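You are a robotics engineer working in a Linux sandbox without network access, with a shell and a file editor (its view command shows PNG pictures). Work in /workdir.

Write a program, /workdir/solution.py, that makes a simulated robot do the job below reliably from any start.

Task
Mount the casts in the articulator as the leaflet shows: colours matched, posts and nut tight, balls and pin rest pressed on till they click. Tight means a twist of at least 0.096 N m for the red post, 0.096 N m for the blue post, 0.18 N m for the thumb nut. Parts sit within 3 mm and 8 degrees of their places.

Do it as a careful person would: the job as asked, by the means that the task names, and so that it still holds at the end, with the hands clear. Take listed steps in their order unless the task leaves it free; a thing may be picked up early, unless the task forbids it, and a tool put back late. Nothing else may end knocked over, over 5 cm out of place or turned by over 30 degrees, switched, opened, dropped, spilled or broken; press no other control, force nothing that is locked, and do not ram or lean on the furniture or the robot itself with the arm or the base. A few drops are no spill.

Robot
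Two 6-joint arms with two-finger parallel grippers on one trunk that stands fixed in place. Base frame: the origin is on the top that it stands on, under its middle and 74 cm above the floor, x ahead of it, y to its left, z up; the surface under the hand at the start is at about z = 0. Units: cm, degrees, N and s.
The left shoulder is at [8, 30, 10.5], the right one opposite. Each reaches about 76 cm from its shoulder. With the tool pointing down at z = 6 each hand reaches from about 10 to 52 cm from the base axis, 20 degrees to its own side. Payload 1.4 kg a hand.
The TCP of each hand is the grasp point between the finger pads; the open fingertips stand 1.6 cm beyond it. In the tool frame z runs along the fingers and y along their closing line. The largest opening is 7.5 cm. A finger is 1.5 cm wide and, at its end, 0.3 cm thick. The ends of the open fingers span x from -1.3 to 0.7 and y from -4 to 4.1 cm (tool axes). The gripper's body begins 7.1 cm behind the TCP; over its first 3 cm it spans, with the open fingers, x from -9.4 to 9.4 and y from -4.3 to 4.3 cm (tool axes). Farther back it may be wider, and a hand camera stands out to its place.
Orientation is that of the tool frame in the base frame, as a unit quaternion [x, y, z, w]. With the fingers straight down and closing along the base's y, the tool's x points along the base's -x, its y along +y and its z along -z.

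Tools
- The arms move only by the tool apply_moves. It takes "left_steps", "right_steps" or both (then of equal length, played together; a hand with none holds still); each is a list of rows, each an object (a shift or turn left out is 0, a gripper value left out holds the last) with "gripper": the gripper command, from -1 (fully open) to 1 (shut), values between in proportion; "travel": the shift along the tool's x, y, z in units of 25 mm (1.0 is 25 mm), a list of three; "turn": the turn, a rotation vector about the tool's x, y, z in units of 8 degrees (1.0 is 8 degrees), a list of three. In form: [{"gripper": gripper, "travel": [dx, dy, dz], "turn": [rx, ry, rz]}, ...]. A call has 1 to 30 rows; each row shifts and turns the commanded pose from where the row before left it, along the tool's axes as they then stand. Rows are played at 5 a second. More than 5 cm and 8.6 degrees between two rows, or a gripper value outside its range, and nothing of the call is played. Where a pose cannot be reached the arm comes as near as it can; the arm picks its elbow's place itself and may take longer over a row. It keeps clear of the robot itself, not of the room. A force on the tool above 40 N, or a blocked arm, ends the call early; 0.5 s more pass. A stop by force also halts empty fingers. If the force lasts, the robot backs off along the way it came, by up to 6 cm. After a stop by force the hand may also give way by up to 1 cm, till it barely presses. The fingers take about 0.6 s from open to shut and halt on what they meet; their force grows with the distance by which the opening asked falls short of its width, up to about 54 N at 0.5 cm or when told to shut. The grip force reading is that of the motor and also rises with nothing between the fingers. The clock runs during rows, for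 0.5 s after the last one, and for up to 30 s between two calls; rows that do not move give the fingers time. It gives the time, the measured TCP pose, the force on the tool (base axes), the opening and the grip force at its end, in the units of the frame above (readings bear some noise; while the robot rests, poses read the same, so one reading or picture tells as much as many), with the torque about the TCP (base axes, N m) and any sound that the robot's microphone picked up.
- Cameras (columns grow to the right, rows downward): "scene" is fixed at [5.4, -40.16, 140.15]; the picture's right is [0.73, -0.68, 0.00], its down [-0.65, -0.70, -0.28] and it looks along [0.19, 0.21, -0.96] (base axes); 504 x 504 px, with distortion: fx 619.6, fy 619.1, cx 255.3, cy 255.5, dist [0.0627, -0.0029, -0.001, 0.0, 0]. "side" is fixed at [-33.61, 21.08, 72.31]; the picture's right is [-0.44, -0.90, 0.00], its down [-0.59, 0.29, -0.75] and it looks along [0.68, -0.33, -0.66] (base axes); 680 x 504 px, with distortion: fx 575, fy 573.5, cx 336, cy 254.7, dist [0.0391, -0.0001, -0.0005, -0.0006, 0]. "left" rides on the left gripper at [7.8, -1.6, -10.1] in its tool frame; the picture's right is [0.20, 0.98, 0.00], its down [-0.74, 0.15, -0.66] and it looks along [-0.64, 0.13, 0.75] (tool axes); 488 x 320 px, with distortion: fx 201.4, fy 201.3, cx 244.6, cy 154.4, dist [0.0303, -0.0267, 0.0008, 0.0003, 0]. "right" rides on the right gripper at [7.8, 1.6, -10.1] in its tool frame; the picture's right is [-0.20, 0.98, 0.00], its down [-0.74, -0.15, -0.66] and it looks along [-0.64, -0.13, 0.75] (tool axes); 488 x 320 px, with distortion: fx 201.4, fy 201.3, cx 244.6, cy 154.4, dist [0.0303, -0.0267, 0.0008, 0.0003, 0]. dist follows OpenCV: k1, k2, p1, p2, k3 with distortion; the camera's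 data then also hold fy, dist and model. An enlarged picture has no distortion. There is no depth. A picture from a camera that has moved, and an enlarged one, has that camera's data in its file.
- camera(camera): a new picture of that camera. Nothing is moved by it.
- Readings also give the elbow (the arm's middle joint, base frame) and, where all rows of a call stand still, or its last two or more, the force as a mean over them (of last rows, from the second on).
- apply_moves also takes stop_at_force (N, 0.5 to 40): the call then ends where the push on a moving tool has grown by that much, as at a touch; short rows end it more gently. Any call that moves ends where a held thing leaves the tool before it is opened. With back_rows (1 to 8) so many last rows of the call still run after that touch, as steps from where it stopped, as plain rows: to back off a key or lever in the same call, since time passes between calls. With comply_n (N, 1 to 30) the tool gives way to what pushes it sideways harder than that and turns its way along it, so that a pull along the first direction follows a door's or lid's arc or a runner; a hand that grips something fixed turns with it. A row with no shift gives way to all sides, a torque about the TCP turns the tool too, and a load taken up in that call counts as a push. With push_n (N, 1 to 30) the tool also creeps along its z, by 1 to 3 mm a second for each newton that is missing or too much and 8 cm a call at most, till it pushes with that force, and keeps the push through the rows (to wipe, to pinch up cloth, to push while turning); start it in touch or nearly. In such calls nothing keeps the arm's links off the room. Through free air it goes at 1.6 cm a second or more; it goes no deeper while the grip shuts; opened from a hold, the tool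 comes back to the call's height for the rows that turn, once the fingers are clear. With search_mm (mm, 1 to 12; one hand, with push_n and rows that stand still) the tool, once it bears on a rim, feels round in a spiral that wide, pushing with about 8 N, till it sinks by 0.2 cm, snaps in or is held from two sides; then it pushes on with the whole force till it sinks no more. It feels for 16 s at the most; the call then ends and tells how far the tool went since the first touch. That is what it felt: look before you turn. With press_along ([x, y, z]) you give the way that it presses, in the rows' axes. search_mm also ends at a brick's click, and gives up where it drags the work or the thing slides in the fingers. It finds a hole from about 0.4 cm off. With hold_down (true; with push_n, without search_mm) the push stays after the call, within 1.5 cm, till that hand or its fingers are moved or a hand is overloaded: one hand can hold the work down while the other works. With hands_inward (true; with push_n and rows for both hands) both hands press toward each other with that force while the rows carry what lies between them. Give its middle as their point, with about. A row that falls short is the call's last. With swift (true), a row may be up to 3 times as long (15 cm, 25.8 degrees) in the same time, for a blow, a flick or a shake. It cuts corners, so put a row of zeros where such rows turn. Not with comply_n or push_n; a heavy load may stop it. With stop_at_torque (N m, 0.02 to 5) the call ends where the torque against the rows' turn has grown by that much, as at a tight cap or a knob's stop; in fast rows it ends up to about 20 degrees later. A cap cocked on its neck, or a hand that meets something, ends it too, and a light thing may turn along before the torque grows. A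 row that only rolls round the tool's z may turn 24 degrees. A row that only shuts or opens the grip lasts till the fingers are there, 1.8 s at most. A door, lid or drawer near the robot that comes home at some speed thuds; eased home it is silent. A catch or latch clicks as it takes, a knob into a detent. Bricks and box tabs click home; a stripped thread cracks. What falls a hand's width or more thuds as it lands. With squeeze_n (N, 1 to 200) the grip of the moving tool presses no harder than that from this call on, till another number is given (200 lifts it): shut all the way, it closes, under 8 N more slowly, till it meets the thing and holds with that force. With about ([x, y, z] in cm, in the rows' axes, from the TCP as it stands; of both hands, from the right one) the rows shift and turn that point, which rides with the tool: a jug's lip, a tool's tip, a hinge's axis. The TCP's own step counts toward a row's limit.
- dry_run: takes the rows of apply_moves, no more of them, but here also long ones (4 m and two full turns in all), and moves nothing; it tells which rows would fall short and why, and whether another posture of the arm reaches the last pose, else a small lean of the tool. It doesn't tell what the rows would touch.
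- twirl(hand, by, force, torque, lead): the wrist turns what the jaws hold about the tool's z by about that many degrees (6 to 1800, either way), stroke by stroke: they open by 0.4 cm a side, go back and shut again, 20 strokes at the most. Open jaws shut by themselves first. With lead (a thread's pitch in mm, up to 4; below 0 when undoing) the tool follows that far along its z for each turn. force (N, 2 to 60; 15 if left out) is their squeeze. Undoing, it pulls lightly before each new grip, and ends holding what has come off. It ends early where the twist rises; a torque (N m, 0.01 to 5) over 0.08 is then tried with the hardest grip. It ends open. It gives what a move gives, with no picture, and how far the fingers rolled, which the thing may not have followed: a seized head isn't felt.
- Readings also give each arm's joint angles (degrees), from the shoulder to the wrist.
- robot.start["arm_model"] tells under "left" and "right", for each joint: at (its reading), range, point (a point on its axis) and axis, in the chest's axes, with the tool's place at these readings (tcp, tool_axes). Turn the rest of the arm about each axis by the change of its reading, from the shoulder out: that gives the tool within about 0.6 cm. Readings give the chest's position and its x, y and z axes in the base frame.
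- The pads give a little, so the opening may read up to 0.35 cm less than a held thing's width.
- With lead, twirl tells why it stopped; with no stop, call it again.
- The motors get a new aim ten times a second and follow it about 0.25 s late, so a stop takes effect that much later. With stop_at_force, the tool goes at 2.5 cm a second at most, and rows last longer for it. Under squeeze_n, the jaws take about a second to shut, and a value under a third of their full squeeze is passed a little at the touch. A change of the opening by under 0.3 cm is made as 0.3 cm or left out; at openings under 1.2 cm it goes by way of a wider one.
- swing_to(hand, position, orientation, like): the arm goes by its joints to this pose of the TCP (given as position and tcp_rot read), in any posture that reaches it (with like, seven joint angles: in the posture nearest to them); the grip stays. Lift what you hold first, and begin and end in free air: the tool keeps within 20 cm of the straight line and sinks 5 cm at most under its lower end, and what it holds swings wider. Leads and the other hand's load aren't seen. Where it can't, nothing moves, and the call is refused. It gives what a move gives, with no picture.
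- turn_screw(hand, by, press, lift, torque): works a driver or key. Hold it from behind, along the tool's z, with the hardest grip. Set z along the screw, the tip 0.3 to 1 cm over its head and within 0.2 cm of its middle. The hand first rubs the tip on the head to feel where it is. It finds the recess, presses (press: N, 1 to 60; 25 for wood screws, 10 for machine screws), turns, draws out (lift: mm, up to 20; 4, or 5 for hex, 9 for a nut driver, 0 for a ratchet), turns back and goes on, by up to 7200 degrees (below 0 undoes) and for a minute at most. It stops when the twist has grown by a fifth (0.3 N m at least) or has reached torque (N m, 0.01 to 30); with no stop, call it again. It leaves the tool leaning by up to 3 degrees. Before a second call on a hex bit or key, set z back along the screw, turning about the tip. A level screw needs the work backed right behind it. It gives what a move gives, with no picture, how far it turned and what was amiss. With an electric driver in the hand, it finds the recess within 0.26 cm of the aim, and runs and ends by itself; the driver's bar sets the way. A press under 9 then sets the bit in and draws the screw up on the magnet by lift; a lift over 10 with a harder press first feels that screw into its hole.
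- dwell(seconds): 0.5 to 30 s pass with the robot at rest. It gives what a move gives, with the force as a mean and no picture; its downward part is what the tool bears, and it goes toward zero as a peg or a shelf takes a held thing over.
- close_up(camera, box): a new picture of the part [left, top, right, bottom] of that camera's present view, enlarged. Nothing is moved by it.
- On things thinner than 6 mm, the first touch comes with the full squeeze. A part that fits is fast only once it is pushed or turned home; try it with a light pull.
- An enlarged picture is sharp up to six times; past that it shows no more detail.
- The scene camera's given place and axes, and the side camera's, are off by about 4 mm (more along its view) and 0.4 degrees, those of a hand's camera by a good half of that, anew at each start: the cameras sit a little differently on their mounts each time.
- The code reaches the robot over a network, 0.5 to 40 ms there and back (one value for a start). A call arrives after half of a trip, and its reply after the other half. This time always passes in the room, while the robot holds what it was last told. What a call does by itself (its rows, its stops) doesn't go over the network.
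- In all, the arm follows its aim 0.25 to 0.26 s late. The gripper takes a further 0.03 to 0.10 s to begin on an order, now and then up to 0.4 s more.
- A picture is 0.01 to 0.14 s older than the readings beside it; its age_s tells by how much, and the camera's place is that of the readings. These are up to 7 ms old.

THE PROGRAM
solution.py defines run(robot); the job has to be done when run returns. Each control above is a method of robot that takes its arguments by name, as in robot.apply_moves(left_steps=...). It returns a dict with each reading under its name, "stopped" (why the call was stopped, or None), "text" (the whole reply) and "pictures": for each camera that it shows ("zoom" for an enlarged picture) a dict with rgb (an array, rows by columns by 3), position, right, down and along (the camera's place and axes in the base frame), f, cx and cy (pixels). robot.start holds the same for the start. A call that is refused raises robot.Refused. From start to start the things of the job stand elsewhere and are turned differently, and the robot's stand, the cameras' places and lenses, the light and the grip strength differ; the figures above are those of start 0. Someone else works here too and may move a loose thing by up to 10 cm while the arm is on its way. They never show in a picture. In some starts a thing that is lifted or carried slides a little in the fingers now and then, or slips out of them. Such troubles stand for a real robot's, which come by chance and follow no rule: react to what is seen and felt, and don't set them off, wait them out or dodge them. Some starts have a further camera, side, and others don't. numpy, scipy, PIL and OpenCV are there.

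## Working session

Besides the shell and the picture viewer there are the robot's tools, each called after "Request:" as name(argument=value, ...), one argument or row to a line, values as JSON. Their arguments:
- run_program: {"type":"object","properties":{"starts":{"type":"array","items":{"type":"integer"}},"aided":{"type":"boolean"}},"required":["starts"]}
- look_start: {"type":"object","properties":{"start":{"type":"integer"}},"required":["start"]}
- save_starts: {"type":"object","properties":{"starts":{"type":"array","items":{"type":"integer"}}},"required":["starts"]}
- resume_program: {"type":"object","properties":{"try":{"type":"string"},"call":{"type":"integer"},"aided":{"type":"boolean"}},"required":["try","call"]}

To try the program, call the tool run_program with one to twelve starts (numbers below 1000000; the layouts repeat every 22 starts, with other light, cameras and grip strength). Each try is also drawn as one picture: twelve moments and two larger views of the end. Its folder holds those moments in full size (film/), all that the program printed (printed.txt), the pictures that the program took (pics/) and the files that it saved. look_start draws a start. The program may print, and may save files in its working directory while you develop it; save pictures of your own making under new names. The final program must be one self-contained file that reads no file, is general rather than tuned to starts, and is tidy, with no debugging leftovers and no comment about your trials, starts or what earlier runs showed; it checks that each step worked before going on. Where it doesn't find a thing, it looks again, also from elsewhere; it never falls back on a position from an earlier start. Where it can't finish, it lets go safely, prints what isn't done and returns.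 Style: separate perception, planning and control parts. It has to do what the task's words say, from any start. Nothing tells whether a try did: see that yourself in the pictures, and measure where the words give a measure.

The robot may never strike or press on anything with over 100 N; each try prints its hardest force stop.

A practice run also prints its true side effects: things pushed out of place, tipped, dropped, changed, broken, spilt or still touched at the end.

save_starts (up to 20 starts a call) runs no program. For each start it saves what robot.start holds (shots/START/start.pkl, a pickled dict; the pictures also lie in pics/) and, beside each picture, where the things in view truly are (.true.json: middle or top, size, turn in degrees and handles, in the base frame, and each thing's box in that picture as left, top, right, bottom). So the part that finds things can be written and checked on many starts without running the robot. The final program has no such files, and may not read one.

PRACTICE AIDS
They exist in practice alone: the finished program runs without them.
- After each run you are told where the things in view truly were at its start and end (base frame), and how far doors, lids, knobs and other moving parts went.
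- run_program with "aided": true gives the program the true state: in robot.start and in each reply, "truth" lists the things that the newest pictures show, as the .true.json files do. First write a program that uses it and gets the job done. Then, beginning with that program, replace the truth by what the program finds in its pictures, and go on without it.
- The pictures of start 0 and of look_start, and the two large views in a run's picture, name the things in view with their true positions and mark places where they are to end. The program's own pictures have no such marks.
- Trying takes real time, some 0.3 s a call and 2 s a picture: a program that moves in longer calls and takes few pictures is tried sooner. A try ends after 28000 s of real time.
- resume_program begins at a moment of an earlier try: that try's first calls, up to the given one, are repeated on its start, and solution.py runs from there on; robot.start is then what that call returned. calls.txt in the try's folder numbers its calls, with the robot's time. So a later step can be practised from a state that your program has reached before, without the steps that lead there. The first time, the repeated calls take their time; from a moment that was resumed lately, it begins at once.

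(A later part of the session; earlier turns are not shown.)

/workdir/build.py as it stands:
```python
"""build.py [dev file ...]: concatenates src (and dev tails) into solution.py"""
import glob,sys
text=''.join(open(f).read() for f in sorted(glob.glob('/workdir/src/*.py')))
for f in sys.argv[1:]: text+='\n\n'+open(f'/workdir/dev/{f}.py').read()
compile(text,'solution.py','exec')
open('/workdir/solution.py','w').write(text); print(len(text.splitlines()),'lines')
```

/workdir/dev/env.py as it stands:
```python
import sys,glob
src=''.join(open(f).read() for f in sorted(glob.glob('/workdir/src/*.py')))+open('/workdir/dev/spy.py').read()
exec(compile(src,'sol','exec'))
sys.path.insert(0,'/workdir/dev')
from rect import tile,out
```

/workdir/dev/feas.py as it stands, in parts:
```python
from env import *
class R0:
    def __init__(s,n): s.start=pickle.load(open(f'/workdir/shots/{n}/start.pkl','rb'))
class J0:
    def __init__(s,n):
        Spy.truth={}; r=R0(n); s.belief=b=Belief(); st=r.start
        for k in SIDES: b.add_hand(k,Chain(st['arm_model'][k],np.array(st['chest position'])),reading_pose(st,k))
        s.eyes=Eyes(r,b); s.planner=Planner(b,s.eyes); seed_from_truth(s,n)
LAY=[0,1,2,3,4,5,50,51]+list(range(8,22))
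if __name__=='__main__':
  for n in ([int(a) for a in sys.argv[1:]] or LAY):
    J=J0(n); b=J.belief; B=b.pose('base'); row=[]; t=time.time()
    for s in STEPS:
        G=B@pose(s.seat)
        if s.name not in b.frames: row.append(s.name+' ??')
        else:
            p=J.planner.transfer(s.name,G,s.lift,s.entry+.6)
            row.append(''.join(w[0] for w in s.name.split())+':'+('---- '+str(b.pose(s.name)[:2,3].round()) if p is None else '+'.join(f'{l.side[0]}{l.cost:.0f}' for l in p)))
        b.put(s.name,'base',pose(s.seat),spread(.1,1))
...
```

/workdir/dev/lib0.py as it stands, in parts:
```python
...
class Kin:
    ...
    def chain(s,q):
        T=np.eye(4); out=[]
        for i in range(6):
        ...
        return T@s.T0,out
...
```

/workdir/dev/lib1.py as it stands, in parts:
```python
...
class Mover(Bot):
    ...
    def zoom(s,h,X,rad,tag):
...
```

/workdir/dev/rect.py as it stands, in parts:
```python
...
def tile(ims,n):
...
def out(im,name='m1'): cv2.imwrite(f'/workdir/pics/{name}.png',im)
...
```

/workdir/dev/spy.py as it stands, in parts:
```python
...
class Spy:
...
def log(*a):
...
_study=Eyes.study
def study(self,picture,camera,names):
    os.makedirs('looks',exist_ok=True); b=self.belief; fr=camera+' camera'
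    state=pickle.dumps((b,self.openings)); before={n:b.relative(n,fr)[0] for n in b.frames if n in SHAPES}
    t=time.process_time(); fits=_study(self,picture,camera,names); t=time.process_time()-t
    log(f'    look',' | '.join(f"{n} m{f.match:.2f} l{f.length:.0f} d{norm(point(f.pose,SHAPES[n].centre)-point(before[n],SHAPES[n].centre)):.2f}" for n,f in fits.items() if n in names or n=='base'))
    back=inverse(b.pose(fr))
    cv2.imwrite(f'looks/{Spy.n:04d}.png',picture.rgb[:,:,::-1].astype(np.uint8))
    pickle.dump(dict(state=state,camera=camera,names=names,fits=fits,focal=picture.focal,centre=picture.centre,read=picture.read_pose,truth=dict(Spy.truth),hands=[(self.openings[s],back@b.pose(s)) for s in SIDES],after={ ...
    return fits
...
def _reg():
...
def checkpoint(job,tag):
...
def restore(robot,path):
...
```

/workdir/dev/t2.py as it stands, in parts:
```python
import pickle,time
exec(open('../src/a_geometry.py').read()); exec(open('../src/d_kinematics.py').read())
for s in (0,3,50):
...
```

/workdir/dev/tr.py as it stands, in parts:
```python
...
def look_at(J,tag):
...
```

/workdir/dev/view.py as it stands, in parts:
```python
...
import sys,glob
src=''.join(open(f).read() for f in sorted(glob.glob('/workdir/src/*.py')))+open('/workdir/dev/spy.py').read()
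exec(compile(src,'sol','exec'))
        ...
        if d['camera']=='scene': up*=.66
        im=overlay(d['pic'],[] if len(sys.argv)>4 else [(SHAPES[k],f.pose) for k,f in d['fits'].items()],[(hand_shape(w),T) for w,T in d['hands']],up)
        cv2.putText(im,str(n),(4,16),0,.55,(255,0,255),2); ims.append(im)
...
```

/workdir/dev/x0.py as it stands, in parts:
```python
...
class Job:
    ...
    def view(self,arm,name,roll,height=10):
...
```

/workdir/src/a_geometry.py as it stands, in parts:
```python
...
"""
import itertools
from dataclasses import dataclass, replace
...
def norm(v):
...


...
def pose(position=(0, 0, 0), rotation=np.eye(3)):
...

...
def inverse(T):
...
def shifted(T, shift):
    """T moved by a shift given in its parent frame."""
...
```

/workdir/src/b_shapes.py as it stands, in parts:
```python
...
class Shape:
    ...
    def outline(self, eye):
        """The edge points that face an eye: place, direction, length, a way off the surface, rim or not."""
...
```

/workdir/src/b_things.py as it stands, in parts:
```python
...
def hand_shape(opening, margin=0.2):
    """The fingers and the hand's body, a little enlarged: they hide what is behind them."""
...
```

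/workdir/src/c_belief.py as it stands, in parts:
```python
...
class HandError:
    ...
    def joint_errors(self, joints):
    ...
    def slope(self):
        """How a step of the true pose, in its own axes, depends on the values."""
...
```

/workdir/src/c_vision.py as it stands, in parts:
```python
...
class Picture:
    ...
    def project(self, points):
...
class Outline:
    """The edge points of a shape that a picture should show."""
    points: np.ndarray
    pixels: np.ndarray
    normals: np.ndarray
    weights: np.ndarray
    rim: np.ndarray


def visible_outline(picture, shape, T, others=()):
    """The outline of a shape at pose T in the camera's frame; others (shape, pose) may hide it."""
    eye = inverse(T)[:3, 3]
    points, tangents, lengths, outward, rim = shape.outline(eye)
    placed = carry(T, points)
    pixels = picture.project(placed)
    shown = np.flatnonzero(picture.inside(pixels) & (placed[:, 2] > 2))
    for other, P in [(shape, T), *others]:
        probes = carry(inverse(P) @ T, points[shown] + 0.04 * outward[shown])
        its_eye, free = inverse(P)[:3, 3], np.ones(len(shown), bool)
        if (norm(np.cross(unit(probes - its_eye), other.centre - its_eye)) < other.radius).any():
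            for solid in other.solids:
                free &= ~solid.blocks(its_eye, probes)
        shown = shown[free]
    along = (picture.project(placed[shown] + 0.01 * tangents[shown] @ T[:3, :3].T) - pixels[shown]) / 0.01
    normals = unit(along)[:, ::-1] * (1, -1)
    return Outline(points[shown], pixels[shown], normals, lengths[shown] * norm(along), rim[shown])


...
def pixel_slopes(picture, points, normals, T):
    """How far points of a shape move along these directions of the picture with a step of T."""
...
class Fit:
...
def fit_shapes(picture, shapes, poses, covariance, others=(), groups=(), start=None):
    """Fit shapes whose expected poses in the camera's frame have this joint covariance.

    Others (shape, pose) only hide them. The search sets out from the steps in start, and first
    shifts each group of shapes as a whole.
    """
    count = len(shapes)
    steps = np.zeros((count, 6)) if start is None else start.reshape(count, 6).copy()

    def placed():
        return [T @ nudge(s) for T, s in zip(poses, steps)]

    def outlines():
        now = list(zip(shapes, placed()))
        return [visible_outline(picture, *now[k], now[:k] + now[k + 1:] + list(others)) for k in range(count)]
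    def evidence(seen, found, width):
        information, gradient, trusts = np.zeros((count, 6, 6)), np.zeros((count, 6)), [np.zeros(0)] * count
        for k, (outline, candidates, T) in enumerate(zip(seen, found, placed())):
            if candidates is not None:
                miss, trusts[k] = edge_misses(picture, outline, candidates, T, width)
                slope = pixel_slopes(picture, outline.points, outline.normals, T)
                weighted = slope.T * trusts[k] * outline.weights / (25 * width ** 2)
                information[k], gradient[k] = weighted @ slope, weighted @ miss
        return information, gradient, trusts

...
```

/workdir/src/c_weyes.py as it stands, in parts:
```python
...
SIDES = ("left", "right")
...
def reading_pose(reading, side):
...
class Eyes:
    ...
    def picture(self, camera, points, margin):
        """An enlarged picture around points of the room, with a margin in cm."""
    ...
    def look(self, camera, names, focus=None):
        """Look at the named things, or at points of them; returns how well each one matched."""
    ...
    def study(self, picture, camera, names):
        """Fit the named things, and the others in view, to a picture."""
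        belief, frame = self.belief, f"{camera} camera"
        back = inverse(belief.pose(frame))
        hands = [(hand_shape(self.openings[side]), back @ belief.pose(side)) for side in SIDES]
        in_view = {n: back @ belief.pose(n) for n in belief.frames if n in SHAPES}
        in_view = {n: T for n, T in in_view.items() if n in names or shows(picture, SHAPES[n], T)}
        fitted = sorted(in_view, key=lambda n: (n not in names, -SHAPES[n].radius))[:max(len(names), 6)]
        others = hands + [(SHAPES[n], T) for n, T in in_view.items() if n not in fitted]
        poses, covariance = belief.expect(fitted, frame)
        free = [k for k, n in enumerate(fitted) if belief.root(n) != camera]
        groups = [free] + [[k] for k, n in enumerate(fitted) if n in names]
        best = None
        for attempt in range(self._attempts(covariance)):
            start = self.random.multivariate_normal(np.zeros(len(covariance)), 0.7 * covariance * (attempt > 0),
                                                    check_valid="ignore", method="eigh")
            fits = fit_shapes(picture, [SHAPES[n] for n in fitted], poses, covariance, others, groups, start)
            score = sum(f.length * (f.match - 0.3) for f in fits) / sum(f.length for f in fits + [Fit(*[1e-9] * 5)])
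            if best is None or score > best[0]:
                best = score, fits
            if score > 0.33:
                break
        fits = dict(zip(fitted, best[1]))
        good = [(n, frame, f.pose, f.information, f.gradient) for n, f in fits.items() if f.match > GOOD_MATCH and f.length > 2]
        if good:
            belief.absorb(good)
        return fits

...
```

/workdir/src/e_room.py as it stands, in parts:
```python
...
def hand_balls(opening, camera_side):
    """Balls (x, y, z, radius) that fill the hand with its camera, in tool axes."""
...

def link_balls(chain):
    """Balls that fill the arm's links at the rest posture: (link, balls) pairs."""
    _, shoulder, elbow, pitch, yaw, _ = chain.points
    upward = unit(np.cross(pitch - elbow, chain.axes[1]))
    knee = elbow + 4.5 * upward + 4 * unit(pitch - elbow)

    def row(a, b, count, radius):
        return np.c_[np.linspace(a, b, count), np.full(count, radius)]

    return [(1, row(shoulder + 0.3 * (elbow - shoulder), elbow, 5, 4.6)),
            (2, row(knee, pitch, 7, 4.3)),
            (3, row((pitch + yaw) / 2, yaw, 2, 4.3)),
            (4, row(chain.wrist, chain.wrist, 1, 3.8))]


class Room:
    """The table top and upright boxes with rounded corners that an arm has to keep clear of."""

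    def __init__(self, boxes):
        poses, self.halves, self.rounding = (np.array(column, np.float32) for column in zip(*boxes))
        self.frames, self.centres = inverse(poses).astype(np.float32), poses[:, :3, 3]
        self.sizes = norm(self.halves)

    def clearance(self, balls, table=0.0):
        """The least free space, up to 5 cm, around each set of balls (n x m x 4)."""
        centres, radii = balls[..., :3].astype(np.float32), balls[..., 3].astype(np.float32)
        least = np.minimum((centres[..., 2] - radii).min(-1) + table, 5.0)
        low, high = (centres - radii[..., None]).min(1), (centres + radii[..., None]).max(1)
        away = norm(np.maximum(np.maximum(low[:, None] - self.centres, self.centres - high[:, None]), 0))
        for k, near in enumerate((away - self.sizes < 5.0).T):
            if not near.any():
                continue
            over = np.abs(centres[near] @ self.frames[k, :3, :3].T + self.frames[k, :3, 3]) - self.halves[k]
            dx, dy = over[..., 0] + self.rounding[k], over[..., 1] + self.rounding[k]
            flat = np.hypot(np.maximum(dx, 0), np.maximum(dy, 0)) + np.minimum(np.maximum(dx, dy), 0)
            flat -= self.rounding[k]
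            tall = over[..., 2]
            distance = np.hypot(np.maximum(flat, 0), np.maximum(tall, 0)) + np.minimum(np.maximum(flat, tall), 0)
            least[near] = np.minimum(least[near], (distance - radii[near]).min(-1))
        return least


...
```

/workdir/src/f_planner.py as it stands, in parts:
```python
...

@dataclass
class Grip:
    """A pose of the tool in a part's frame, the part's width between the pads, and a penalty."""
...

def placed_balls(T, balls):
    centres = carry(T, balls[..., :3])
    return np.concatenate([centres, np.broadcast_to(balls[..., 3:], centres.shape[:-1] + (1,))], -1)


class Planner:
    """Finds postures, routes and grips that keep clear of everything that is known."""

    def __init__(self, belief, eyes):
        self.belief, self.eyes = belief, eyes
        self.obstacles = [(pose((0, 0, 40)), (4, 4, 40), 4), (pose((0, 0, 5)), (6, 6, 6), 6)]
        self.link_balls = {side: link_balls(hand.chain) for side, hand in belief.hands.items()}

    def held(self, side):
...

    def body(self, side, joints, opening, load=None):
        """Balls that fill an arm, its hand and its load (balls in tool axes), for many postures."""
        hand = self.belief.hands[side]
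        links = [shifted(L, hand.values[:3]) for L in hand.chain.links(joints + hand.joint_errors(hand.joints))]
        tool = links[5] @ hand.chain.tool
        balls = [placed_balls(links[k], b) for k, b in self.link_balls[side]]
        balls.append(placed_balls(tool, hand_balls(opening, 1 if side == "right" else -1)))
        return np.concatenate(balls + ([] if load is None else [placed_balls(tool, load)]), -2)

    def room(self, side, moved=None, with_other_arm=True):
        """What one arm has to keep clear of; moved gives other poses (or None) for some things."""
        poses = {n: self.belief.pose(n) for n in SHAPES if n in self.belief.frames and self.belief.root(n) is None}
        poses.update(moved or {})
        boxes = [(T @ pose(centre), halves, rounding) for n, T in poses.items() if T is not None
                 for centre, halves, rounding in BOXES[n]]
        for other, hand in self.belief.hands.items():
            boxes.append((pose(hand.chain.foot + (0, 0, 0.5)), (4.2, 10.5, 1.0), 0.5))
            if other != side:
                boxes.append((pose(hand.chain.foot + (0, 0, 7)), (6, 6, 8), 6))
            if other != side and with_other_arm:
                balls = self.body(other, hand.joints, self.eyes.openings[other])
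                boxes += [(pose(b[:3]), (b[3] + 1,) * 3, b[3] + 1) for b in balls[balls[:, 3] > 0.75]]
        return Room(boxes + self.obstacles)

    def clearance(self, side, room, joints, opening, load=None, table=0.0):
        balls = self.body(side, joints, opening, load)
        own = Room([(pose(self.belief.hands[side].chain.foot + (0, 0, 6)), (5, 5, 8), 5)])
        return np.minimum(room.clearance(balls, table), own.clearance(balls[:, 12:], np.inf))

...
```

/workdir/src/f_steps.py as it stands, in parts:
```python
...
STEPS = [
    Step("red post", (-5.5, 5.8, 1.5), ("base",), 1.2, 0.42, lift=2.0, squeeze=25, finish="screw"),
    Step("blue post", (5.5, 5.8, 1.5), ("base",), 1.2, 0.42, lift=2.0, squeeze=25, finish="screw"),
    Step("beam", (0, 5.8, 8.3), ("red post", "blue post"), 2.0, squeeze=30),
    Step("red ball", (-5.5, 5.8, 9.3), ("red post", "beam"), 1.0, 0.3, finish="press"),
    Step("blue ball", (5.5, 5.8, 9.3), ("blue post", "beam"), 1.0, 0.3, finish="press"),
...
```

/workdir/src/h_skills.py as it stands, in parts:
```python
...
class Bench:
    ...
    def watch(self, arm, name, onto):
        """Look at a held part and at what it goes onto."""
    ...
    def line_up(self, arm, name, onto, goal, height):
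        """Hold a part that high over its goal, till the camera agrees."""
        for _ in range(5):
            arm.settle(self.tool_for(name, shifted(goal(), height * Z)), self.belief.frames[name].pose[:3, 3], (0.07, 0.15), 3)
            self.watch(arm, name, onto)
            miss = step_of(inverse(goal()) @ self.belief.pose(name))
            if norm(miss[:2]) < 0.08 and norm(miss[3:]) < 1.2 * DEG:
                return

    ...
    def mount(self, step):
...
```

Request:
run_program(
  starts=[16],
  aided=true,
)

```text
start 16: the program crashed; ended at 391 s after 244 calls; force stops 0; side effects: wj red ball is still touched; picture: runs/017_start16/film.png
truly, at the start (base frame, cm): articulator base middle [19.6, -3.1, 1.4], turned 102.0 degrees; cross beam middle [31.6, 15.5, 0.5], turned -85.0 degrees; green mounting plate middle [21.0, -18.6, 0.8], turned 132.0 degrees; lower cast middle [20.6, -29.6, 1.9], turned -117.0 degrees; wax bite middle [29.7, -41.5, 0.5], turned 132.0 degrees; upper cast middle [40.8, -10.6, 2.2], turned -45.0 degrees; orange mounting plate middle [41.9, -21.2, 1.5], turned 17.0 degrees; upper arm middle [44.2, 20.0, 0.8], turned -110.0 degrees; incisal pin middle [23.9, 11.1, 7.0], turned -99.0 degrees; red post middle [25.6, 21.3, 5.2], turned -99.0 degrees; red hinge ball middle [33.8, -31.8, 0.9], turned 81.0 degrees; blue post middle [24.8, 16.1, 5.2], turned -99.0 degrees; blue hinge ball middle [39.2, 6.5, 0.9], turned -116.0 degrees; pin rest middle [36.3, 42.5, 0.6], turned -133.0 degrees; thumb nut middle [40.2, -44.1, 0.8], turned -70.0 degrees; parts board middle [24.8, 16.1, 2.1], turned -99.0 degrees
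truly, at the end (base frame, cm): articulator base middle [19.6, -3.1, 1.4], turned 102.0 degrees; cross beam middle [13.2, -4.4, 8.8], turned -78.0 degrees; green mounting plate middle [21.0, -18.6, 0.8], turned 132.0 degrees; lower cast middle [20.6, -29.6, 1.9], turned -117.0 degrees; wax bite middle [29.7, -41.5, 0.5], turned 132.0 degrees; upper cast middle [40.8, -10.6, 2.2], turned -45.0 degrees; orange mounting plate middle [41.9, -21.2, 1.5], turned 17.0 degrees; upper arm middle [44.2, 20.0, 0.8], turned -110.0 degrees; incisal pin middle [24.0, 10.8, 7.0], turned -99.0 degrees; red post middle [14.4, -9.8, 5.9], turned -40.0 degrees; red hinge ball middle [14.3, -9.6, 11.5], turned -75.0 degrees; blue post middle [12.1, 1.0, 5.9], turned 170.0 degrees; blue hinge ball middle [39.2, 6.5, 0.9], turned -116.0 degrees; pin rest middle [36.3, 42.5, 0.6], turned -133.0 degrees; thumb nut middle [40.2, -44.1, 0.8], turned -70.0 degrees; parts board middle [24.8, 16.1, 2.1], turned -99.0 degrees
Traceback (most recent call last):
  File "solution.py", line 1794, in run
    J.mount(s); checkpoint(J,f'm{k}')
    ~~~~~~~^^^
  File "solution.py", line 1760, in g
    try: r=f(self,*a,**k)
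           ~^^^^^^^^^^^^^
  File "solution.py", line 1631, in mount
    self.carry_leg(step, leg, k == 0, k == len(legs) - 1)
    ~~~~~~~~~~~~~~^^^^^^^^^^^^^^^^^^^^^^^^^^^^^^^^^^^^^^^
  File "solution.py", line 1620, in carry_leg
    self.lower(arm, step, lambda: self.belief.pose("base") @ seated)
    ~~~~~~~~~~^^^^^^^^^^^^^^^^^^^^^^^^^^^^^^^^^^^^^^^^^^^^^^^^^^^^^^
  File "solution.py", line 1760, in g
    try: r=f(self,*a,**k)
           ~^^^^^^^^^^^^^
  File "solution.py", line 1601, in lower
    raise Trouble(f"the {name} does not go on")
sol.Trouble: the red ball does not go on
```

```bash
cd /workdir && awk '/screw red post/{s=1} /mount blue post/{s=0} /screw blue post/{s=2} /mount beam/{s=0} {if(s==0 || (s==1 && !/look|fingers/)) print}' runs/017_start16/log.txt | grep -v "^\[[0-9 s]*\]     look" | cut -c1-190
```

```text
[0 0s] mount red post
[0 0s]    plan [leg(left grip(tilt 0) [14.43 -9.82  1.5 ] c2.3)]
[2 4s] |calibrate left
[9 14s]    cal [-1.23 -0.12 -0.03] [ 0.14  0.21 -0.04 -1.74  1.7  -0.27] mount [  7.96  -1.99 -10.01]
[9 14s] |take left red post grip(tilt 0) 2.00
[9 14s] ||reach_for left red post grip(tilt 0) 2.00
[15 20s]    grip miss [ 0.02  0.01 -0.01  0.14 -0.06 -0.03] q [ 24.   0. 118.  64.  89.  -6.]
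[15 20s]   truth red post [25.6, 21.3, 5.2] yaw -99.0 tilt 0 [0.8, 9.6] belief [25.63 21.34  5.2 ] yaw -99.0 tilt 0.1
[16 21s]    fingers 1.71 23.4 {'squeeze_n': 25}
[18 22s]    in hand [-0.07 -0.02 -0.09 -0.08 -0.2   0.07]
[18 22s] |lower left red post .
[22 27s] ||line_up left red post [base] . 1.55
[24 28s]    lined [-0.    0.02  1.47  0.15  0.1   0.12] q [ 70.  28.  77.  77.  88. 100.]
[24 28s]    = red post: true xy [ 0.01 -0.07] z [2.9, 11.7] yaw -142 tilt 0 | belief [ 0.08 -0.03  1.45] yaw -141.1 tilt 0.3
[25 30s]    glide: miss [ 0.   -0.03  0.15] F [ 1.  -5.2  1.7]
[27 31s]    glide: miss [-0.02 -0.05  0.33] F [ 1.6 -1.9  3.3]
[28 31s]    = red post: true xy [-0.09 -0.05] z [1.9, 10.7] yaw -141 tilt 0 | belief [-0.01 -0.    0.48] yaw -141.6 tilt 0.3
[28 31s] |let_go left red post grip(tilt 0) base [base]
[29 32s]    fingers 3.1 0.0 {}
[31 34s]    = red post: true xy [-0.09 -0.05] z [1.9, 10.7] yaw -141 tilt 0 | belief [ 0.01 -0.01  0.42] yaw -141.2 tilt 0.3
[31 34s] CHECKPOINT m0 call 31
[31 34s] screw red post
[31 34s]    sweep [right grip(tilt 0) 3.46]
[32 38s] |calibrate right
[38 50s]    cal [-0.1  -0.35  0.28] [-0.48  0.75 -0.08 -0.17 -1.14  0.22] mount [ 7.81  1.5  -9.97]
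[38 50s] |reach_for right red post grip(tilt -0) 0.60
[45 56s]    grip miss [ 0.05  0.02  0.03 -0.18  0.08  0.41] q [ 79. -12. 126.  65.  91. -90.]
[45 56s]   truth red post [14.5, -9.9, 6.3] yaw -39.0 tilt 0 [1.9, 10.7] belief [14.48 -9.92  6.36] yaw -38.2 tilt 0.4
[47 63s]    trace Tz 0.08 w 1.71
[49 69s]    trace Tz -0.09 w 3.13
[52 77s]    trace Tz 0.07 w 1.71
[54 84s]    trace Tz -0.03 w 3.13
[57 91s]    trace Tz 0.07 w 1.71
[59 98s]    trace Tz -0.05 w 3.13
[62 105s]    trace Tz 0.07 w 1.71
[64 112s]    trace Tz -0.07 w 3.13
[68 120s]    trace Tz 0.06 w 1.71
[70 127s]    trace Tz 0.01 w 3.1
[75 135s]    trace Tz 0.1 w 1.71
[77 142s]    trace Tz -0.08 w 3.1
[80 149s]    trace Tz 0.0 w 1.67
[82 156s]    trace Tz -0.08 w 3.07
[85 162s]    trace Tz 0.33 w 1.67
[87 169s]    trace Tz -0.09 w 3.07
[89 171s]    = red post: true xy [ 0.01 -0.07] z [1.5, 10.3] yaw -141 tilt 0 | belief [-0.02  0.01  0.03] yaw -140.4 tilt 0.2
[89 171s] CHECKPOINT f0 call 89
[89 171s] mount blue post
[89 171s]    plan [leg(left grip(tilt 0) [12.15  0.84  1.54] c2.4)]
[91 178s] |take left blue post grip(tilt 0) 2.00
[91 178s] ||reach_for left blue post grip(tilt 0) 2.00
[99 185s]    grip miss [-0.08 -0.03 -0.05  0.07 -0.11 -0.15] q [ 28.   2. 117.  63.  89.  42.]
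[99 185s]   truth blue post [24.8, 16.1, 5.2] yaw -99.0 tilt 0 [0.8, 9.6] belief [24.8  16.14  5.2 ] yaw -99.0 tilt 0.0
[100 186s]    fingers 1.71 23.2 {'squeeze_n': 25}
[102 187s]    in hand [ 0.15 -0.01  0.   -0.44  0.04  0.13]
[102 187s] |lower left blue post .
[106 194s] ||line_up left blue post [base] . 1.55
[109 195s]    lined [-0.05  0.    1.59 -0.    0.03  0.01] q [75. 16. 94. 71. 88.  1.]
[109 195s]    = blue post: true xy [-0.03  0.05] z [3.0, 11.8] yaw 69 tilt 0 | belief [-0.01 -0.04  1.58] yaw 68.7 tilt 0.1
[110 196s]    glide: miss [-0.05 -0.12 -0.08] F [0.8 0.  1.5]
[112 198s]    glide: miss [-0.01 -0.    0.32] F [ 0.1 -1.6  3.5]
[113 198s]    = blue post: true xy [-0.03  0.05] z [1.9, 10.7] yaw 69 tilt 0 | belief [-0.    0.01  0.49] yaw 68.8 tilt 0.1
[113 198s] |let_go left blue post grip(tilt 0) base [base]
[114 199s]    fingers 3.1 0.1 {}
[116 200s]    = blue post: true xy [-0.03  0.05] z [1.9, 10.7] yaw 69 tilt 0 | belief [0.01 0.01 0.51] yaw 68.5 tilt 0.1
[116 200s] CHECKPOINT m1 call 116
[184 338s] mount beam
[184 338s]    plan [leg(left grip(tilt -10) [13.2  -4.4   8.36] c2.8)]
[184 338s] |take left beam grip(tilt -10) 1.50
[184 338s] ||reach_for left beam grip(tilt -10) 1.50
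[190 344s]    grip miss [ 0.09  0.05 -0.    0.2   0.47  0.03] q [ 29.  11. 116.  49.  81. -55.]
[190 344s]   truth beam [31.6, 15.5, 0.5] yaw -85.0 tilt 0 [0.0, 1.0] belief [31.64 15.54  0.46] yaw -85.1 tilt 0.1
[191 346s]    fingers 2.14 30.1 {'squeeze_n': 30}
[193 346s]    in hand [-0.12 -0.02 -0.08 -1.54 -0.67  0.25]
[193 346s] |lower left beam .
[197 351s] ||line_up left beam [red post blue post] . 2.35
[200 353s]    lined [-0.07 -0.02  2.24 -0.18  0.11 -0.04] q [75. 17. 84. 71. 87. -3.]
[200 353s]    = beam: true xy [0.18 0.16] z [10.5, 11.5] yaw -180 tilt 0 | belief [0.08 0.02 2.23] yaw 180.0 tilt 0.2
[201 354s]    glide: miss [-0.05 -0.02  0.22] F [-0.2 -0.7  1.6]
[203 356s]    glide: miss [-0.05 -0.04  0.1 ] F [ 0.8 -0.2  1. ]
[205 357s]    glide: miss [-0.02 -0.03  0.27] F [ 1. -3.  3.]
[206 357s]    = beam: true xy [0.06 0.08] z [8.3, 9.3] yaw -180 tilt 0 | belief [-0.05  0.02  0.01] yaw -180.0 tilt 0.3
[206 357s] |let_go left beam grip(tilt -10) base [red post blue post]
[207 358s]    fingers 3.53 0.1 {}
[209 359s]    = beam: true xy [0.06 0.08] z [8.3, 9.3] yaw -180 tilt 0 | belief [-0.08 -0.02 -0.08] yaw -179.5 tilt 0.5
[209 359s] CHECKPOINT m2 call 209
[209 359s] mount red ball
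[209 359s]    plan [leg(right grip(tilt -60) [14.34 -9.79  9.37] c4.8)]
[210 364s] |take right red ball grip(tilt -60) 1.50
[210 364s] ||reach_for right red ball grip(tilt -60) 1.50
[217 372s]    grip miss [ 0.03  0.06  0.01 -0.11  0.04  0.22] q [ 20.  21. 115.  58. 117. -59.]
[217 372s]   truth red ball [33.8, -31.8, 0.9] yaw 81.0 tilt 90 [0.0, 1.8] belief [ 33.63 -32.07   0.9 ] yaw 81.6 tilt 90.0
[218 373s]    fingers 1.74 19.9 {'squeeze_n': 20.0}
[220 374s]    in hand [ 0.    0.02 -0.04 -0.11 -0.25 -0.63]
[220 374s] |lower right red ball .
[224 379s] ||line_up right red ball [red post beam] . 1.35
[231 383s]    lined [-0.07  0.01  1.25  0.24  0.22 -0.05] q [ 32. -40. 144.  47.  35. -57.]
[231 383s]    = red ball: true xy [0.05 0.13] z [10.5, 13.1] yaw -177 tilt 0 | belief [-0.08  0.03  1.25] yaw 3.2 tilt 0.3
[232 385s]    glide: miss [-0.    0.02  0.26] F [ 0.4 -1.   1.7]
[233 385s] ||line_up right red ball [red post beam] . 1.35
[237 387s]    lined [-0.04  0.05  1.4  -0.41  0.07  0.24] q [ 32. -40. 144.  47.  35. -57.]
[237 387s]    = red ball: true xy [0.17 0.2 ] z [10.7, 13.3] yaw -177 tilt 0 | belief [-0.05  0.08  1.4 ] yaw 3.5 tilt 0.4
[238 388s]    glide: miss [0.   0.04 0.28] F [ 0.1 -2.4  3.3]
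[239 388s] ||line_up right red ball [red post beam] . 1.35
[242 390s]    lined [ 0.03 -0.02  1.27  0.34 -0.15  0.13] q [ 32. -39. 144.  47.  34. -57.]
[242 390s]    = red ball: true xy [0.24 0.09] z [10.5, 13.1] yaw -177 tilt 0 | belief [0.02 0.01 1.27] yaw 3.4 tilt 0.4
[243 391s]    glide: miss [0.01 0.02 0.3 ] F [-1.4 -0.4  0.7]
[244 391s] ||TROUBLE in lower the red ball does not go on
[244 391s] |TROUBLE in mount the red ball does not go on
```

```bash
cd /workdir && sed -n '/mount red ball/,$p' runs/017_start16/log.txt | grep look | cut -c1-170; python3 dev/view.py 017_start16 200,206,211-217,220-223,233,239,244 4
```

```text
[212 369s]     look red ball m0.69 l10 d0.67
[214 370s]     look red ball m0.73 l9 d0.06
[217 372s]     look red ball m0.83 l9 d0.06
[220 374s]     look red ball m0.86 l5 d0.05
[222 378s]     look beam m0.51 l8 d0.12 | red post m0.65 l8 d0.10 | red ball m0.95 l8 d0.02
[224 379s]     look beam m0.80 l10 d0.12 | red post m0.72 l6 d0.07 | red ball m0.90 l8 d0.00
[228 382s]     look beam m0.76 l9 d0.06 | red post m0.65 l8 d0.06 | red ball m0.88 l7 d0.00
[231 383s]     look beam m0.79 l9 d0.02 | red post m0.70 l9 d0.01 | red ball m0.90 l8 d0.00
[233 385s]     look beam m0.77 l9 d0.03 | red post m0.60 l8 d0.03 | red ball m0.90 l6 d0.00
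[237 387s]     look beam m0.81 l9 d0.03 | red post m0.67 l8 d0.03 | red ball m0.89 l8 d0.00
[239 388s]     look beam m0.80 l9 d0.02 | red post m0.64 l8 d0.02 | red ball m0.89 l6 d0.00
[242 390s]     look beam m0.80 l9 d0.03 | red post m0.69 l9 d0.03 | red ball m0.86 l8 d0.00
[244 391s]     look beam m0.82 l9 d0.01 | red post m0.65 l8 d0.01 | red ball m0.87 l6 d0.01
```

View /workdir/pics/m1.png

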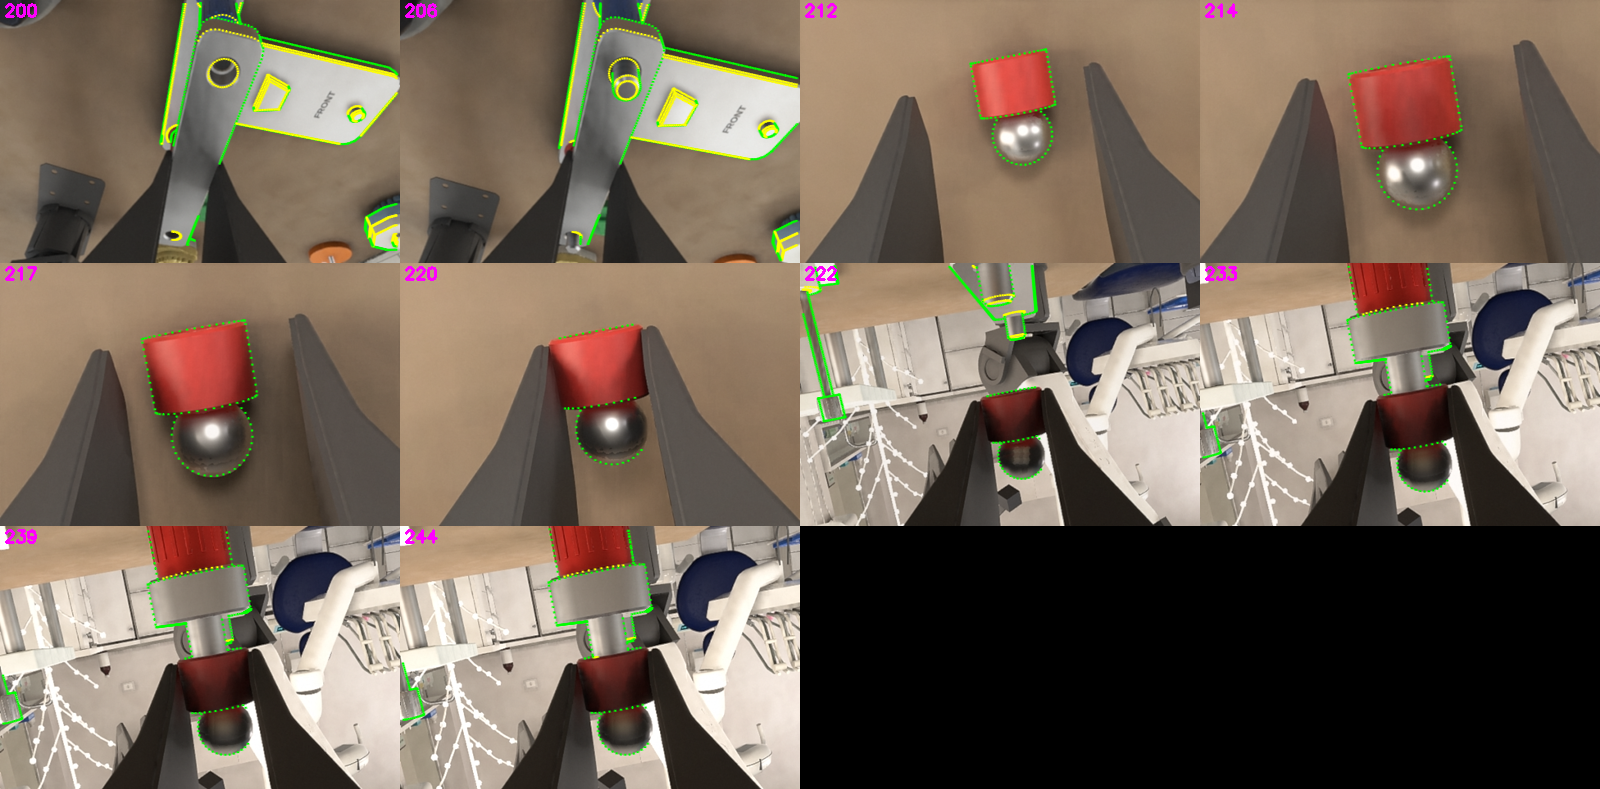

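```bash
cd /workdir
python3 - <<'E'
import numpy as np
np.set_printoptions(precision=3,suppress=True)
d=np.loadtxt('/workdir/runs/017_start16/lag.txt'); print(d.shape)
for j in range(6):
    x,y=d[:,j],d[:,6+j]; A=np.c_[x,np.ones_like(x)]; k=np.linalg.lstsq(A,y,rcond=None)[0]; k2=np.linalg.lstsq(np.c_[y,np.ones_like(x)],x,rcond=None)[0]
    print(j,'K',k[0].round(1),'K inv-reg',(1/k2[0]).round(1),'corr',np.corrcoef(x,y)[0,1].round(2),'lag mean/sd deg',np.degrees([x.mean(),x.std()]),'tau sd',y.std().round(2))
E
cat > dev/x2.py <<'E'
def run(robot):
    robot=Spy(robot); J=restore(robot,'/workdir/runs/017_start16/cp_m2.pkl'); arm=J.arms['right']; name='red ball'; b=J.belief
    Spy.n=244; r=robot.dwell(seconds=.5); look_at(J,'a')
    R=reading_pose(r,'right')[:3,:3]; log(r['right_position'],Spy.truth[name])
    for n,o in((8,dict(search_mm=4)),(12,{}),(18,{}),(25,{})):
        r=robot.apply_moves(right_steps=[{}]*6,push_n=n,press_along=(R.T@-Z).tolist(),**o); log(n,r['right_position'],r['right_contact_force'],r.get('right_mean force'),r['right_tcp_rot'],r['right_grip_width'])
        robot.close_up(camera='right',box=[170,60,330,165]); r=robot.dwell(seconds=.5); log('   ',r['right_position'],r.get('right_mean force'),Spy.truth[name],Spy.truth['base']['centre'])
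E
python3 build.py spy tr x2
```

```text
(167, 18)
0 K -6.2 K inv-reg -340.6 corr -0.13 lag mean/sd deg [-0.04   0.293] tau sd 0.23
1 K -2.1 K inv-reg -1698.8 corr -0.04 lag mean/sd deg [0.184 0.335] tau sd 0.35
2 K -47.3 K inv-reg -383.2 corr -0.35 lag mean/sd deg [0.134 0.374] tau sd 0.88
3 K -2.3 K inv-reg -4022.1 corr -0.02 lag mean/sd deg [-0.164  0.342] tau sd 0.58
4 K -4.8 K inv-reg -147.7 corr -0.18 lag mean/sd deg [-0.001  0.28 ] tau sd 0.13
5 K -2.6 K inv-reg -70.1 corr -0.19 lag mean/sd deg [-0.105  0.483] tau sd 0.11
1797 lines
```

Request:
resume_program(
  try="017_start16",
  call=244,
  aided=true,
)

```text
start 16: the program ran to its end; ended at 419 s after 14 calls; force stops 0; side effects: wj red ball is still touched; wj cross beam is still touched; picture: runs/018_start16/film.png
truly, at the start (base frame, cm): articulator base middle [19.6, -3.1, 1.4], turned 102.0 degrees; cross beam middle [31.6, 15.5, 0.5], turned -85.0 degrees; green mounting plate middle [21.0, -18.6, 0.8], turned 132.0 degrees; lower cast middle [20.6, -29.6, 1.9], turned -117.0 degrees; wax bite middle [29.7, -41.5, 0.5], turned 132.0 degrees; upper cast middle [40.8, -10.6, 2.2], turned -45.0 degrees; orange mounting plate middle [41.9, -21.2, 1.5], turned 17.0 degrees; upper arm middle [44.2, 20.0, 0.8], turned -110.0 degrees; incisal pin middle [23.9, 11.1, 7.0], turned -99.0 degrees; red post middle [25.6, 21.3, 5.2], turned -99.0 degrees; red hinge ball middle [33.8, -31.8, 0.9], turned 81.0 degrees; blue post middle [24.8, 16.1, 5.2], turned -99.0 degrees; blue hinge ball middle [39.2, 6.5, 0.9], turned -116.0 degrees; pin rest middle [36.3, 42.5, 0.6], turned -133.0 degrees; thumb nut middle [40.2, -44.1, 0.8], turned -70.0 degrees; parts board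 middle [24.8, 16.1, 2.1], turned -99.0 degrees
truly, at the end (base frame, cm): articulator base middle [19.6, -3.1, 1.4], turned 102.0 degrees; cross beam middle [13.2, -4.4, 8.8], turned -78.0 degrees; green mounting plate middle [21.0, -18.6, 0.8], turned 132.0 degrees; lower cast middle [20.6, -29.6, 1.9], turned -117.0 degrees; wax bite middle [29.7, -41.5, 0.5], turned 132.0 degrees; upper cast middle [40.8, -10.6, 2.2], turned -45.0 degrees; orange mounting plate middle [41.9, -21.2, 1.5], turned 17.0 degrees; upper arm middle [44.2, 20.0, 0.8], turned -110.0 degrees; incisal pin middle [24.0, 10.8, 7.0], turned -99.0 degrees; red post middle [14.4, -9.8, 5.9], turned -40.0 degrees; red hinge ball middle [14.0, -9.0, 11.0], turned -79.0 degrees; blue post middle [12.1, 1.0, 5.9], turned 170.0 degrees; blue hinge ball middle [39.2, 6.5, 0.9], turned -116.0 degrees; pin rest middle [36.3, 42.5, 0.6], turned -133.0 degrees; thumb nut middle [40.2, -44.1, 0.8], turned -70.0 degrees; parts board middle [24.8, 16.1, 2.1], turned -99.0 degrees
```

```bash
cd /workdir && cut -c1-420 runs/018_start16/log.txt; cd dev; python3 - <<'E'
from rect import *
import glob
fs=sorted(glob.glob('/workdir/runs/018_start16/pics/*zoom.png'))[-5:]
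out(tile([cv2.resize(cv2.imread(f),(488,400)) for f in fs],3))
E
```

```text
[246 392s] [14.73, -10.62, 11.42] {'name': 'red hinge ball', 'centre': [14.3, -9.6, 11.5], 'size': [1.8, 1.8, 2.6], 'yaw': -75.0, 'tilt': 0, 'foot_top_z': [10.2, 12.8]}
[247 410s]     > apply_moves {'the right tool went since the first touch': [-0.11, 0.35, -0.8]}
[247 410s] 8 [14.53, -10.46, 10.19] [2.7, 5.6, 8.5] [-0.96, -1.22, 9.73] [0.685, -0.442, -0.431, -0.386] 1.74
[249 411s]     [14.52, -10.46, 10.19] [2.69, 4.99, 8.63] {'name': 'red hinge ball', 'centre': [14.0, -9.2, 11.1], 'size': [1.8, 1.8, 2.6], 'yaw': -78.0, 'tilt': 34, 'foot_top_z': [9.4, 12.7]} [19.6, -3.1, 1.4]
[250 412s] 12 [14.55, -10.4, 10.15] [1.4, -0.2, 13.8] [1.51, 1.29, 13.03] [0.685, -0.44, -0.431, -0.389] 1.74
[252 413s]     [14.54, -10.4, 10.15] [1.34, 0.71, 13.48] {'name': 'red hinge ball', 'centre': [14.0, -9.2, 11.1], 'size': [1.8, 1.8, 2.6], 'yaw': -78.0, 'tilt': 34, 'foot_top_z': [9.4, 12.7]} [19.6, -3.1, 1.4]
[253 415s] 18 [14.52, -10.3, 10.02] [-2.0, -1.2, 16.6] [-1.06, -2.33, 17.53] [0.68, -0.435, -0.438, -0.395] 1.74
[255 416s]     [14.52, -10.3, 10.02] [-2.06, -1.54, 17.27] {'name': 'red hinge ball', 'centre': [14.0, -9.1, 11.0], 'size': [1.8, 1.8, 2.6], 'yaw': -78.0, 'tilt': 35, 'foot_top_z': [9.3, 12.7]} [19.6, -3.1, 1.4]
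[256 418s] 25 [14.29, -10.17, 9.64] [-3.5, -11.9, 26.6] [-2.78, -7.94, 23.28] [0.667, -0.434, -0.457, -0.396] 1.77
[258 419s]     [14.3, -10.16, 9.67] [-2.35, -8.2, 23.33] {'name': 'red hinge ball', 'centre': [14.0, -9.0, 11.0], 'size': [1.8, 1.8, 2.6], 'yaw': -79.0, 'tilt': 41, 'foot_top_z': [9.3, 12.6]} [19.6, -3.1, 1.4]
```

View /workdir/pics/m1.png

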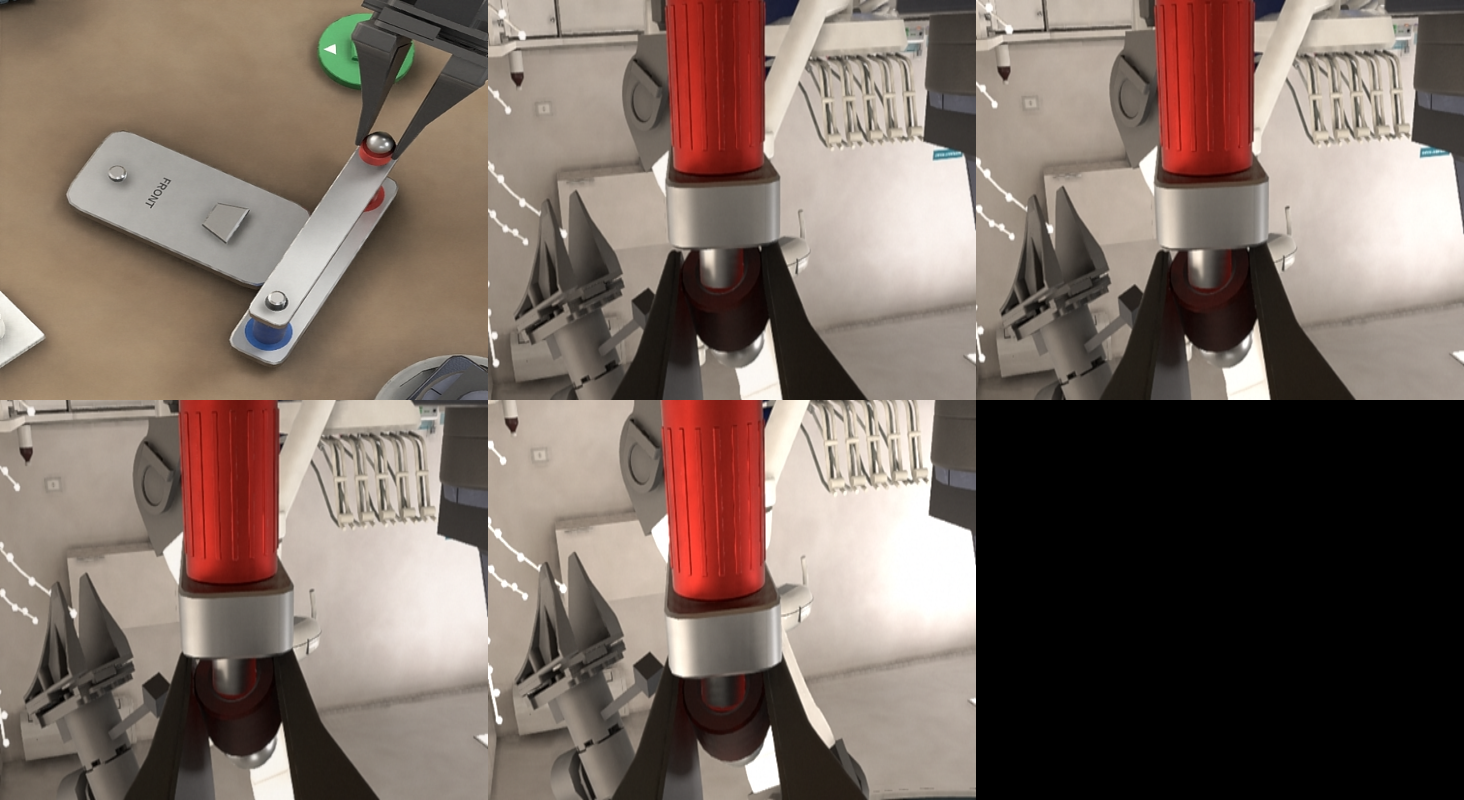

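```bash
cd /workdir && python3 - <<'E'
s=open('src/c_vision.py').read()
s=s.replace('''    rim: np.ndarray

''','''    rim: np.ndarray
    swell: np.ndarray

''')
s=s.replace('''    return Outline(points[shown], pixels[shown], normals, lengths[shown] * norm(along), rim[shown])''',
'''    outside = picture.project(placed[shown] + 0.01 * outward[shown] @ T[:3, :3].T) - pixels[shown]
    swell = (outside * normals).sum(1) / 0.01
    return Outline(points[shown], pixels[shown], normals, lengths[shown] * norm(along), rim[shown], swell)''')
s=s.replace('''                slope = pixel_slopes(picture, outline.points, outline.normals, T)
                weighted = slope.T * trusts[k] * outline.weights / (25 * width ** 2)
                information[k], gradient[k] = weighted @ slope, weighted @ miss
''','''                slope = np.c_[pixel_slopes(picture, outline.points, outline.normals, T), outline.swell]
                weighted = slope.T * trusts[k] * outline.weights / (25 * width ** 2)
                full, pull = weighted @ slope, weighted @ miss
                share = full[:6, 6] / (full[6, 6] + SWELL ** -2)
                information[k], gradient[k] = full[:6, :6] - np.outer(share, full[6, :6]), pull[:6] - share * pull[6]
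''')
s=s.replace('''    Others (shape, pose) only hide them. The search sets out from the steps in start, and first
    shifts each group of shapes as a whole.
''','''    Others (shape, pose) only hide them. The search sets out from the steps in start, and first
    shifts each group of shapes as a whole. A shape may look thicker or thinner by about SWELL,
    so its thickness says little about its distance.
''')
s=s.replace('''@dataclass
class Fit:''','''SWELL = 0.04


@dataclass
class Fit:''')
open('src/c_vision.py','w').write(s)

s=open('src/b_shapes.py').read()
s+='''

class Blob:
    """Balls (x, y, z, radius) that only hide what is behind them."""

    def __init__(self, balls):
        self.balls, self.solids = balls, [self]
        self.centre = balls[:, :3].mean(0)
        self.radius = (norm(balls[:, :3] - self.centre) + balls[:, 3]).max()

    def blocks(self, eye, points):
        rays, centres = points - eye, self.balls[:, :3] - eye
        nearest = (rays @ centres.T / (rays ** 2).sum(1, keepdims=True)).clip(0, 1)
        return (norm(nearest[..., None] * rays[:, None] - centres) < self.balls[:, 3]).any(1)


'''
open('src/b_shapes.py','w').write(s)

s=open('src/c_weyes.py').read()
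s=s.replace('''        hands = [(hand_shape(self.openings[side]), back @ belief.pose(side)) for side in SIDES]
''','''        hands = self.arms_in(camera)
''')
s=s.replace('''    def study(self''','''    def arms_in(self, camera):
        """What hides things from a camera: the arms' shapes, with their poses in its frame."""
        back = inverse(self.belief.pose(f"{camera} camera"))
        shapes = [(hand_shape(self.openings[side]), back @ self.belief.pose(side)) for side in SIDES]
        for side, hand in self.belief.hands.items():
            if side != camera:
                balls = arm_balls(hand, side, hand.joints, self.openings[side])
                shapes.append((Blob(balls[(balls[:, 3] > 1.4) | (balls[:, 3] == 0.9)] + (0, 0, 0, 0.3)), back))
        return shapes

    def study(self''')
open('src/c_weyes.py','w').write(s)

s=open('src/f_planner.py').read()
a=s.index('def placed_balls'); b=s.index('class Planner')
pb=s[a:b]; s=s[:a]+s[b:]
a=s.index('    def body(self'); b=s.index('    def room(self')
s=s[:a]+s[b:]
s=s.replace("        self.link_balls = {side: link_balls(hand.chain) for side, hand in belief.hands.items()}\n","")
s=s.replace("self.body(other, hand.joints","arm_balls(hand, other, hand.joints").replace("balls = self.body(side, joints, opening, load)","balls = arm_balls(self.belief.hands[side], side, joints, opening, load)")
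open('src/f_planner.py','w').write(s)
s=open('src/e_room.py').read()
s=s.replace('class Room:',pb+'''def arm_balls(hand, side, joints, opening, load=None):
    """Balls that fill an arm, its hand and its load (balls in tool axes), for one or many postures."""
    links = [shifted(L, hand.values[:3]) for L in hand.chain.links(joints + hand.joint_errors(hand.joints))]
    tool = links[5] @ hand.chain.tool
    balls = [placed_balls(links[k], b) for k, b in link_balls(hand.chain)]
    balls.append(placed_balls(tool, hand_balls(opening, 1 if side == "right" else -1)))
    return np.concatenate(balls + ([] if load is None else [placed_balls(tool, load)]), -2)


class Room:''').replace('def link_balls(chain):','@functools.cache\ndef link_balls(chain):')
open('src/e_room.py','w').write(s)
s=open('src/a_geometry.py').read().replace('import itertools','import functools\nimport itertools'); open('src/a_geometry.py','w').write(s)

s=open('src/h_skills.py').read()
s=s.replace('''            self.watch(arm, name, onto)
            miss =''','''            self.watch(arm, name, onto)
            self.eyes.look("scene", [name, *onto, "base"])
            miss =''')
open('src/h_skills.py','w').write(s)
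s=open('dev/spy.py').read()
s=s.replace("hands=[(self.openings[s],back@b.pose(s)) for s in SIDES]","hands=self.arms_in(camera)").replace("log(f'    look'","log(f'    look {camera[0]}'").replace("    os.makedirs('looks',exist_ok=True);","    _reg(); os.makedirs('looks',exist_ok=True);")
open('dev/spy.py','w').write(s)
s=open('dev/view.py').read().replace("[(hand_shape(w),T) for w,T in d['hands']]","[(hand_shape(w) if isinstance(w,float) else w,T) for w,T in d['hands']]")
open('dev/view.py','w').write(s)
E
cat > dev/x2.py <<'E'
def run(robot):
    robot=Spy(robot); J=restore(robot,'/workdir/runs/017_start16/cp_m2.pkl')
    s=replace(STEPS[3],rest=.6); J.mount(s); checkpoint(J,'m3')
E
python3 build.py spy tr x2
```

```text
1830 lines
```

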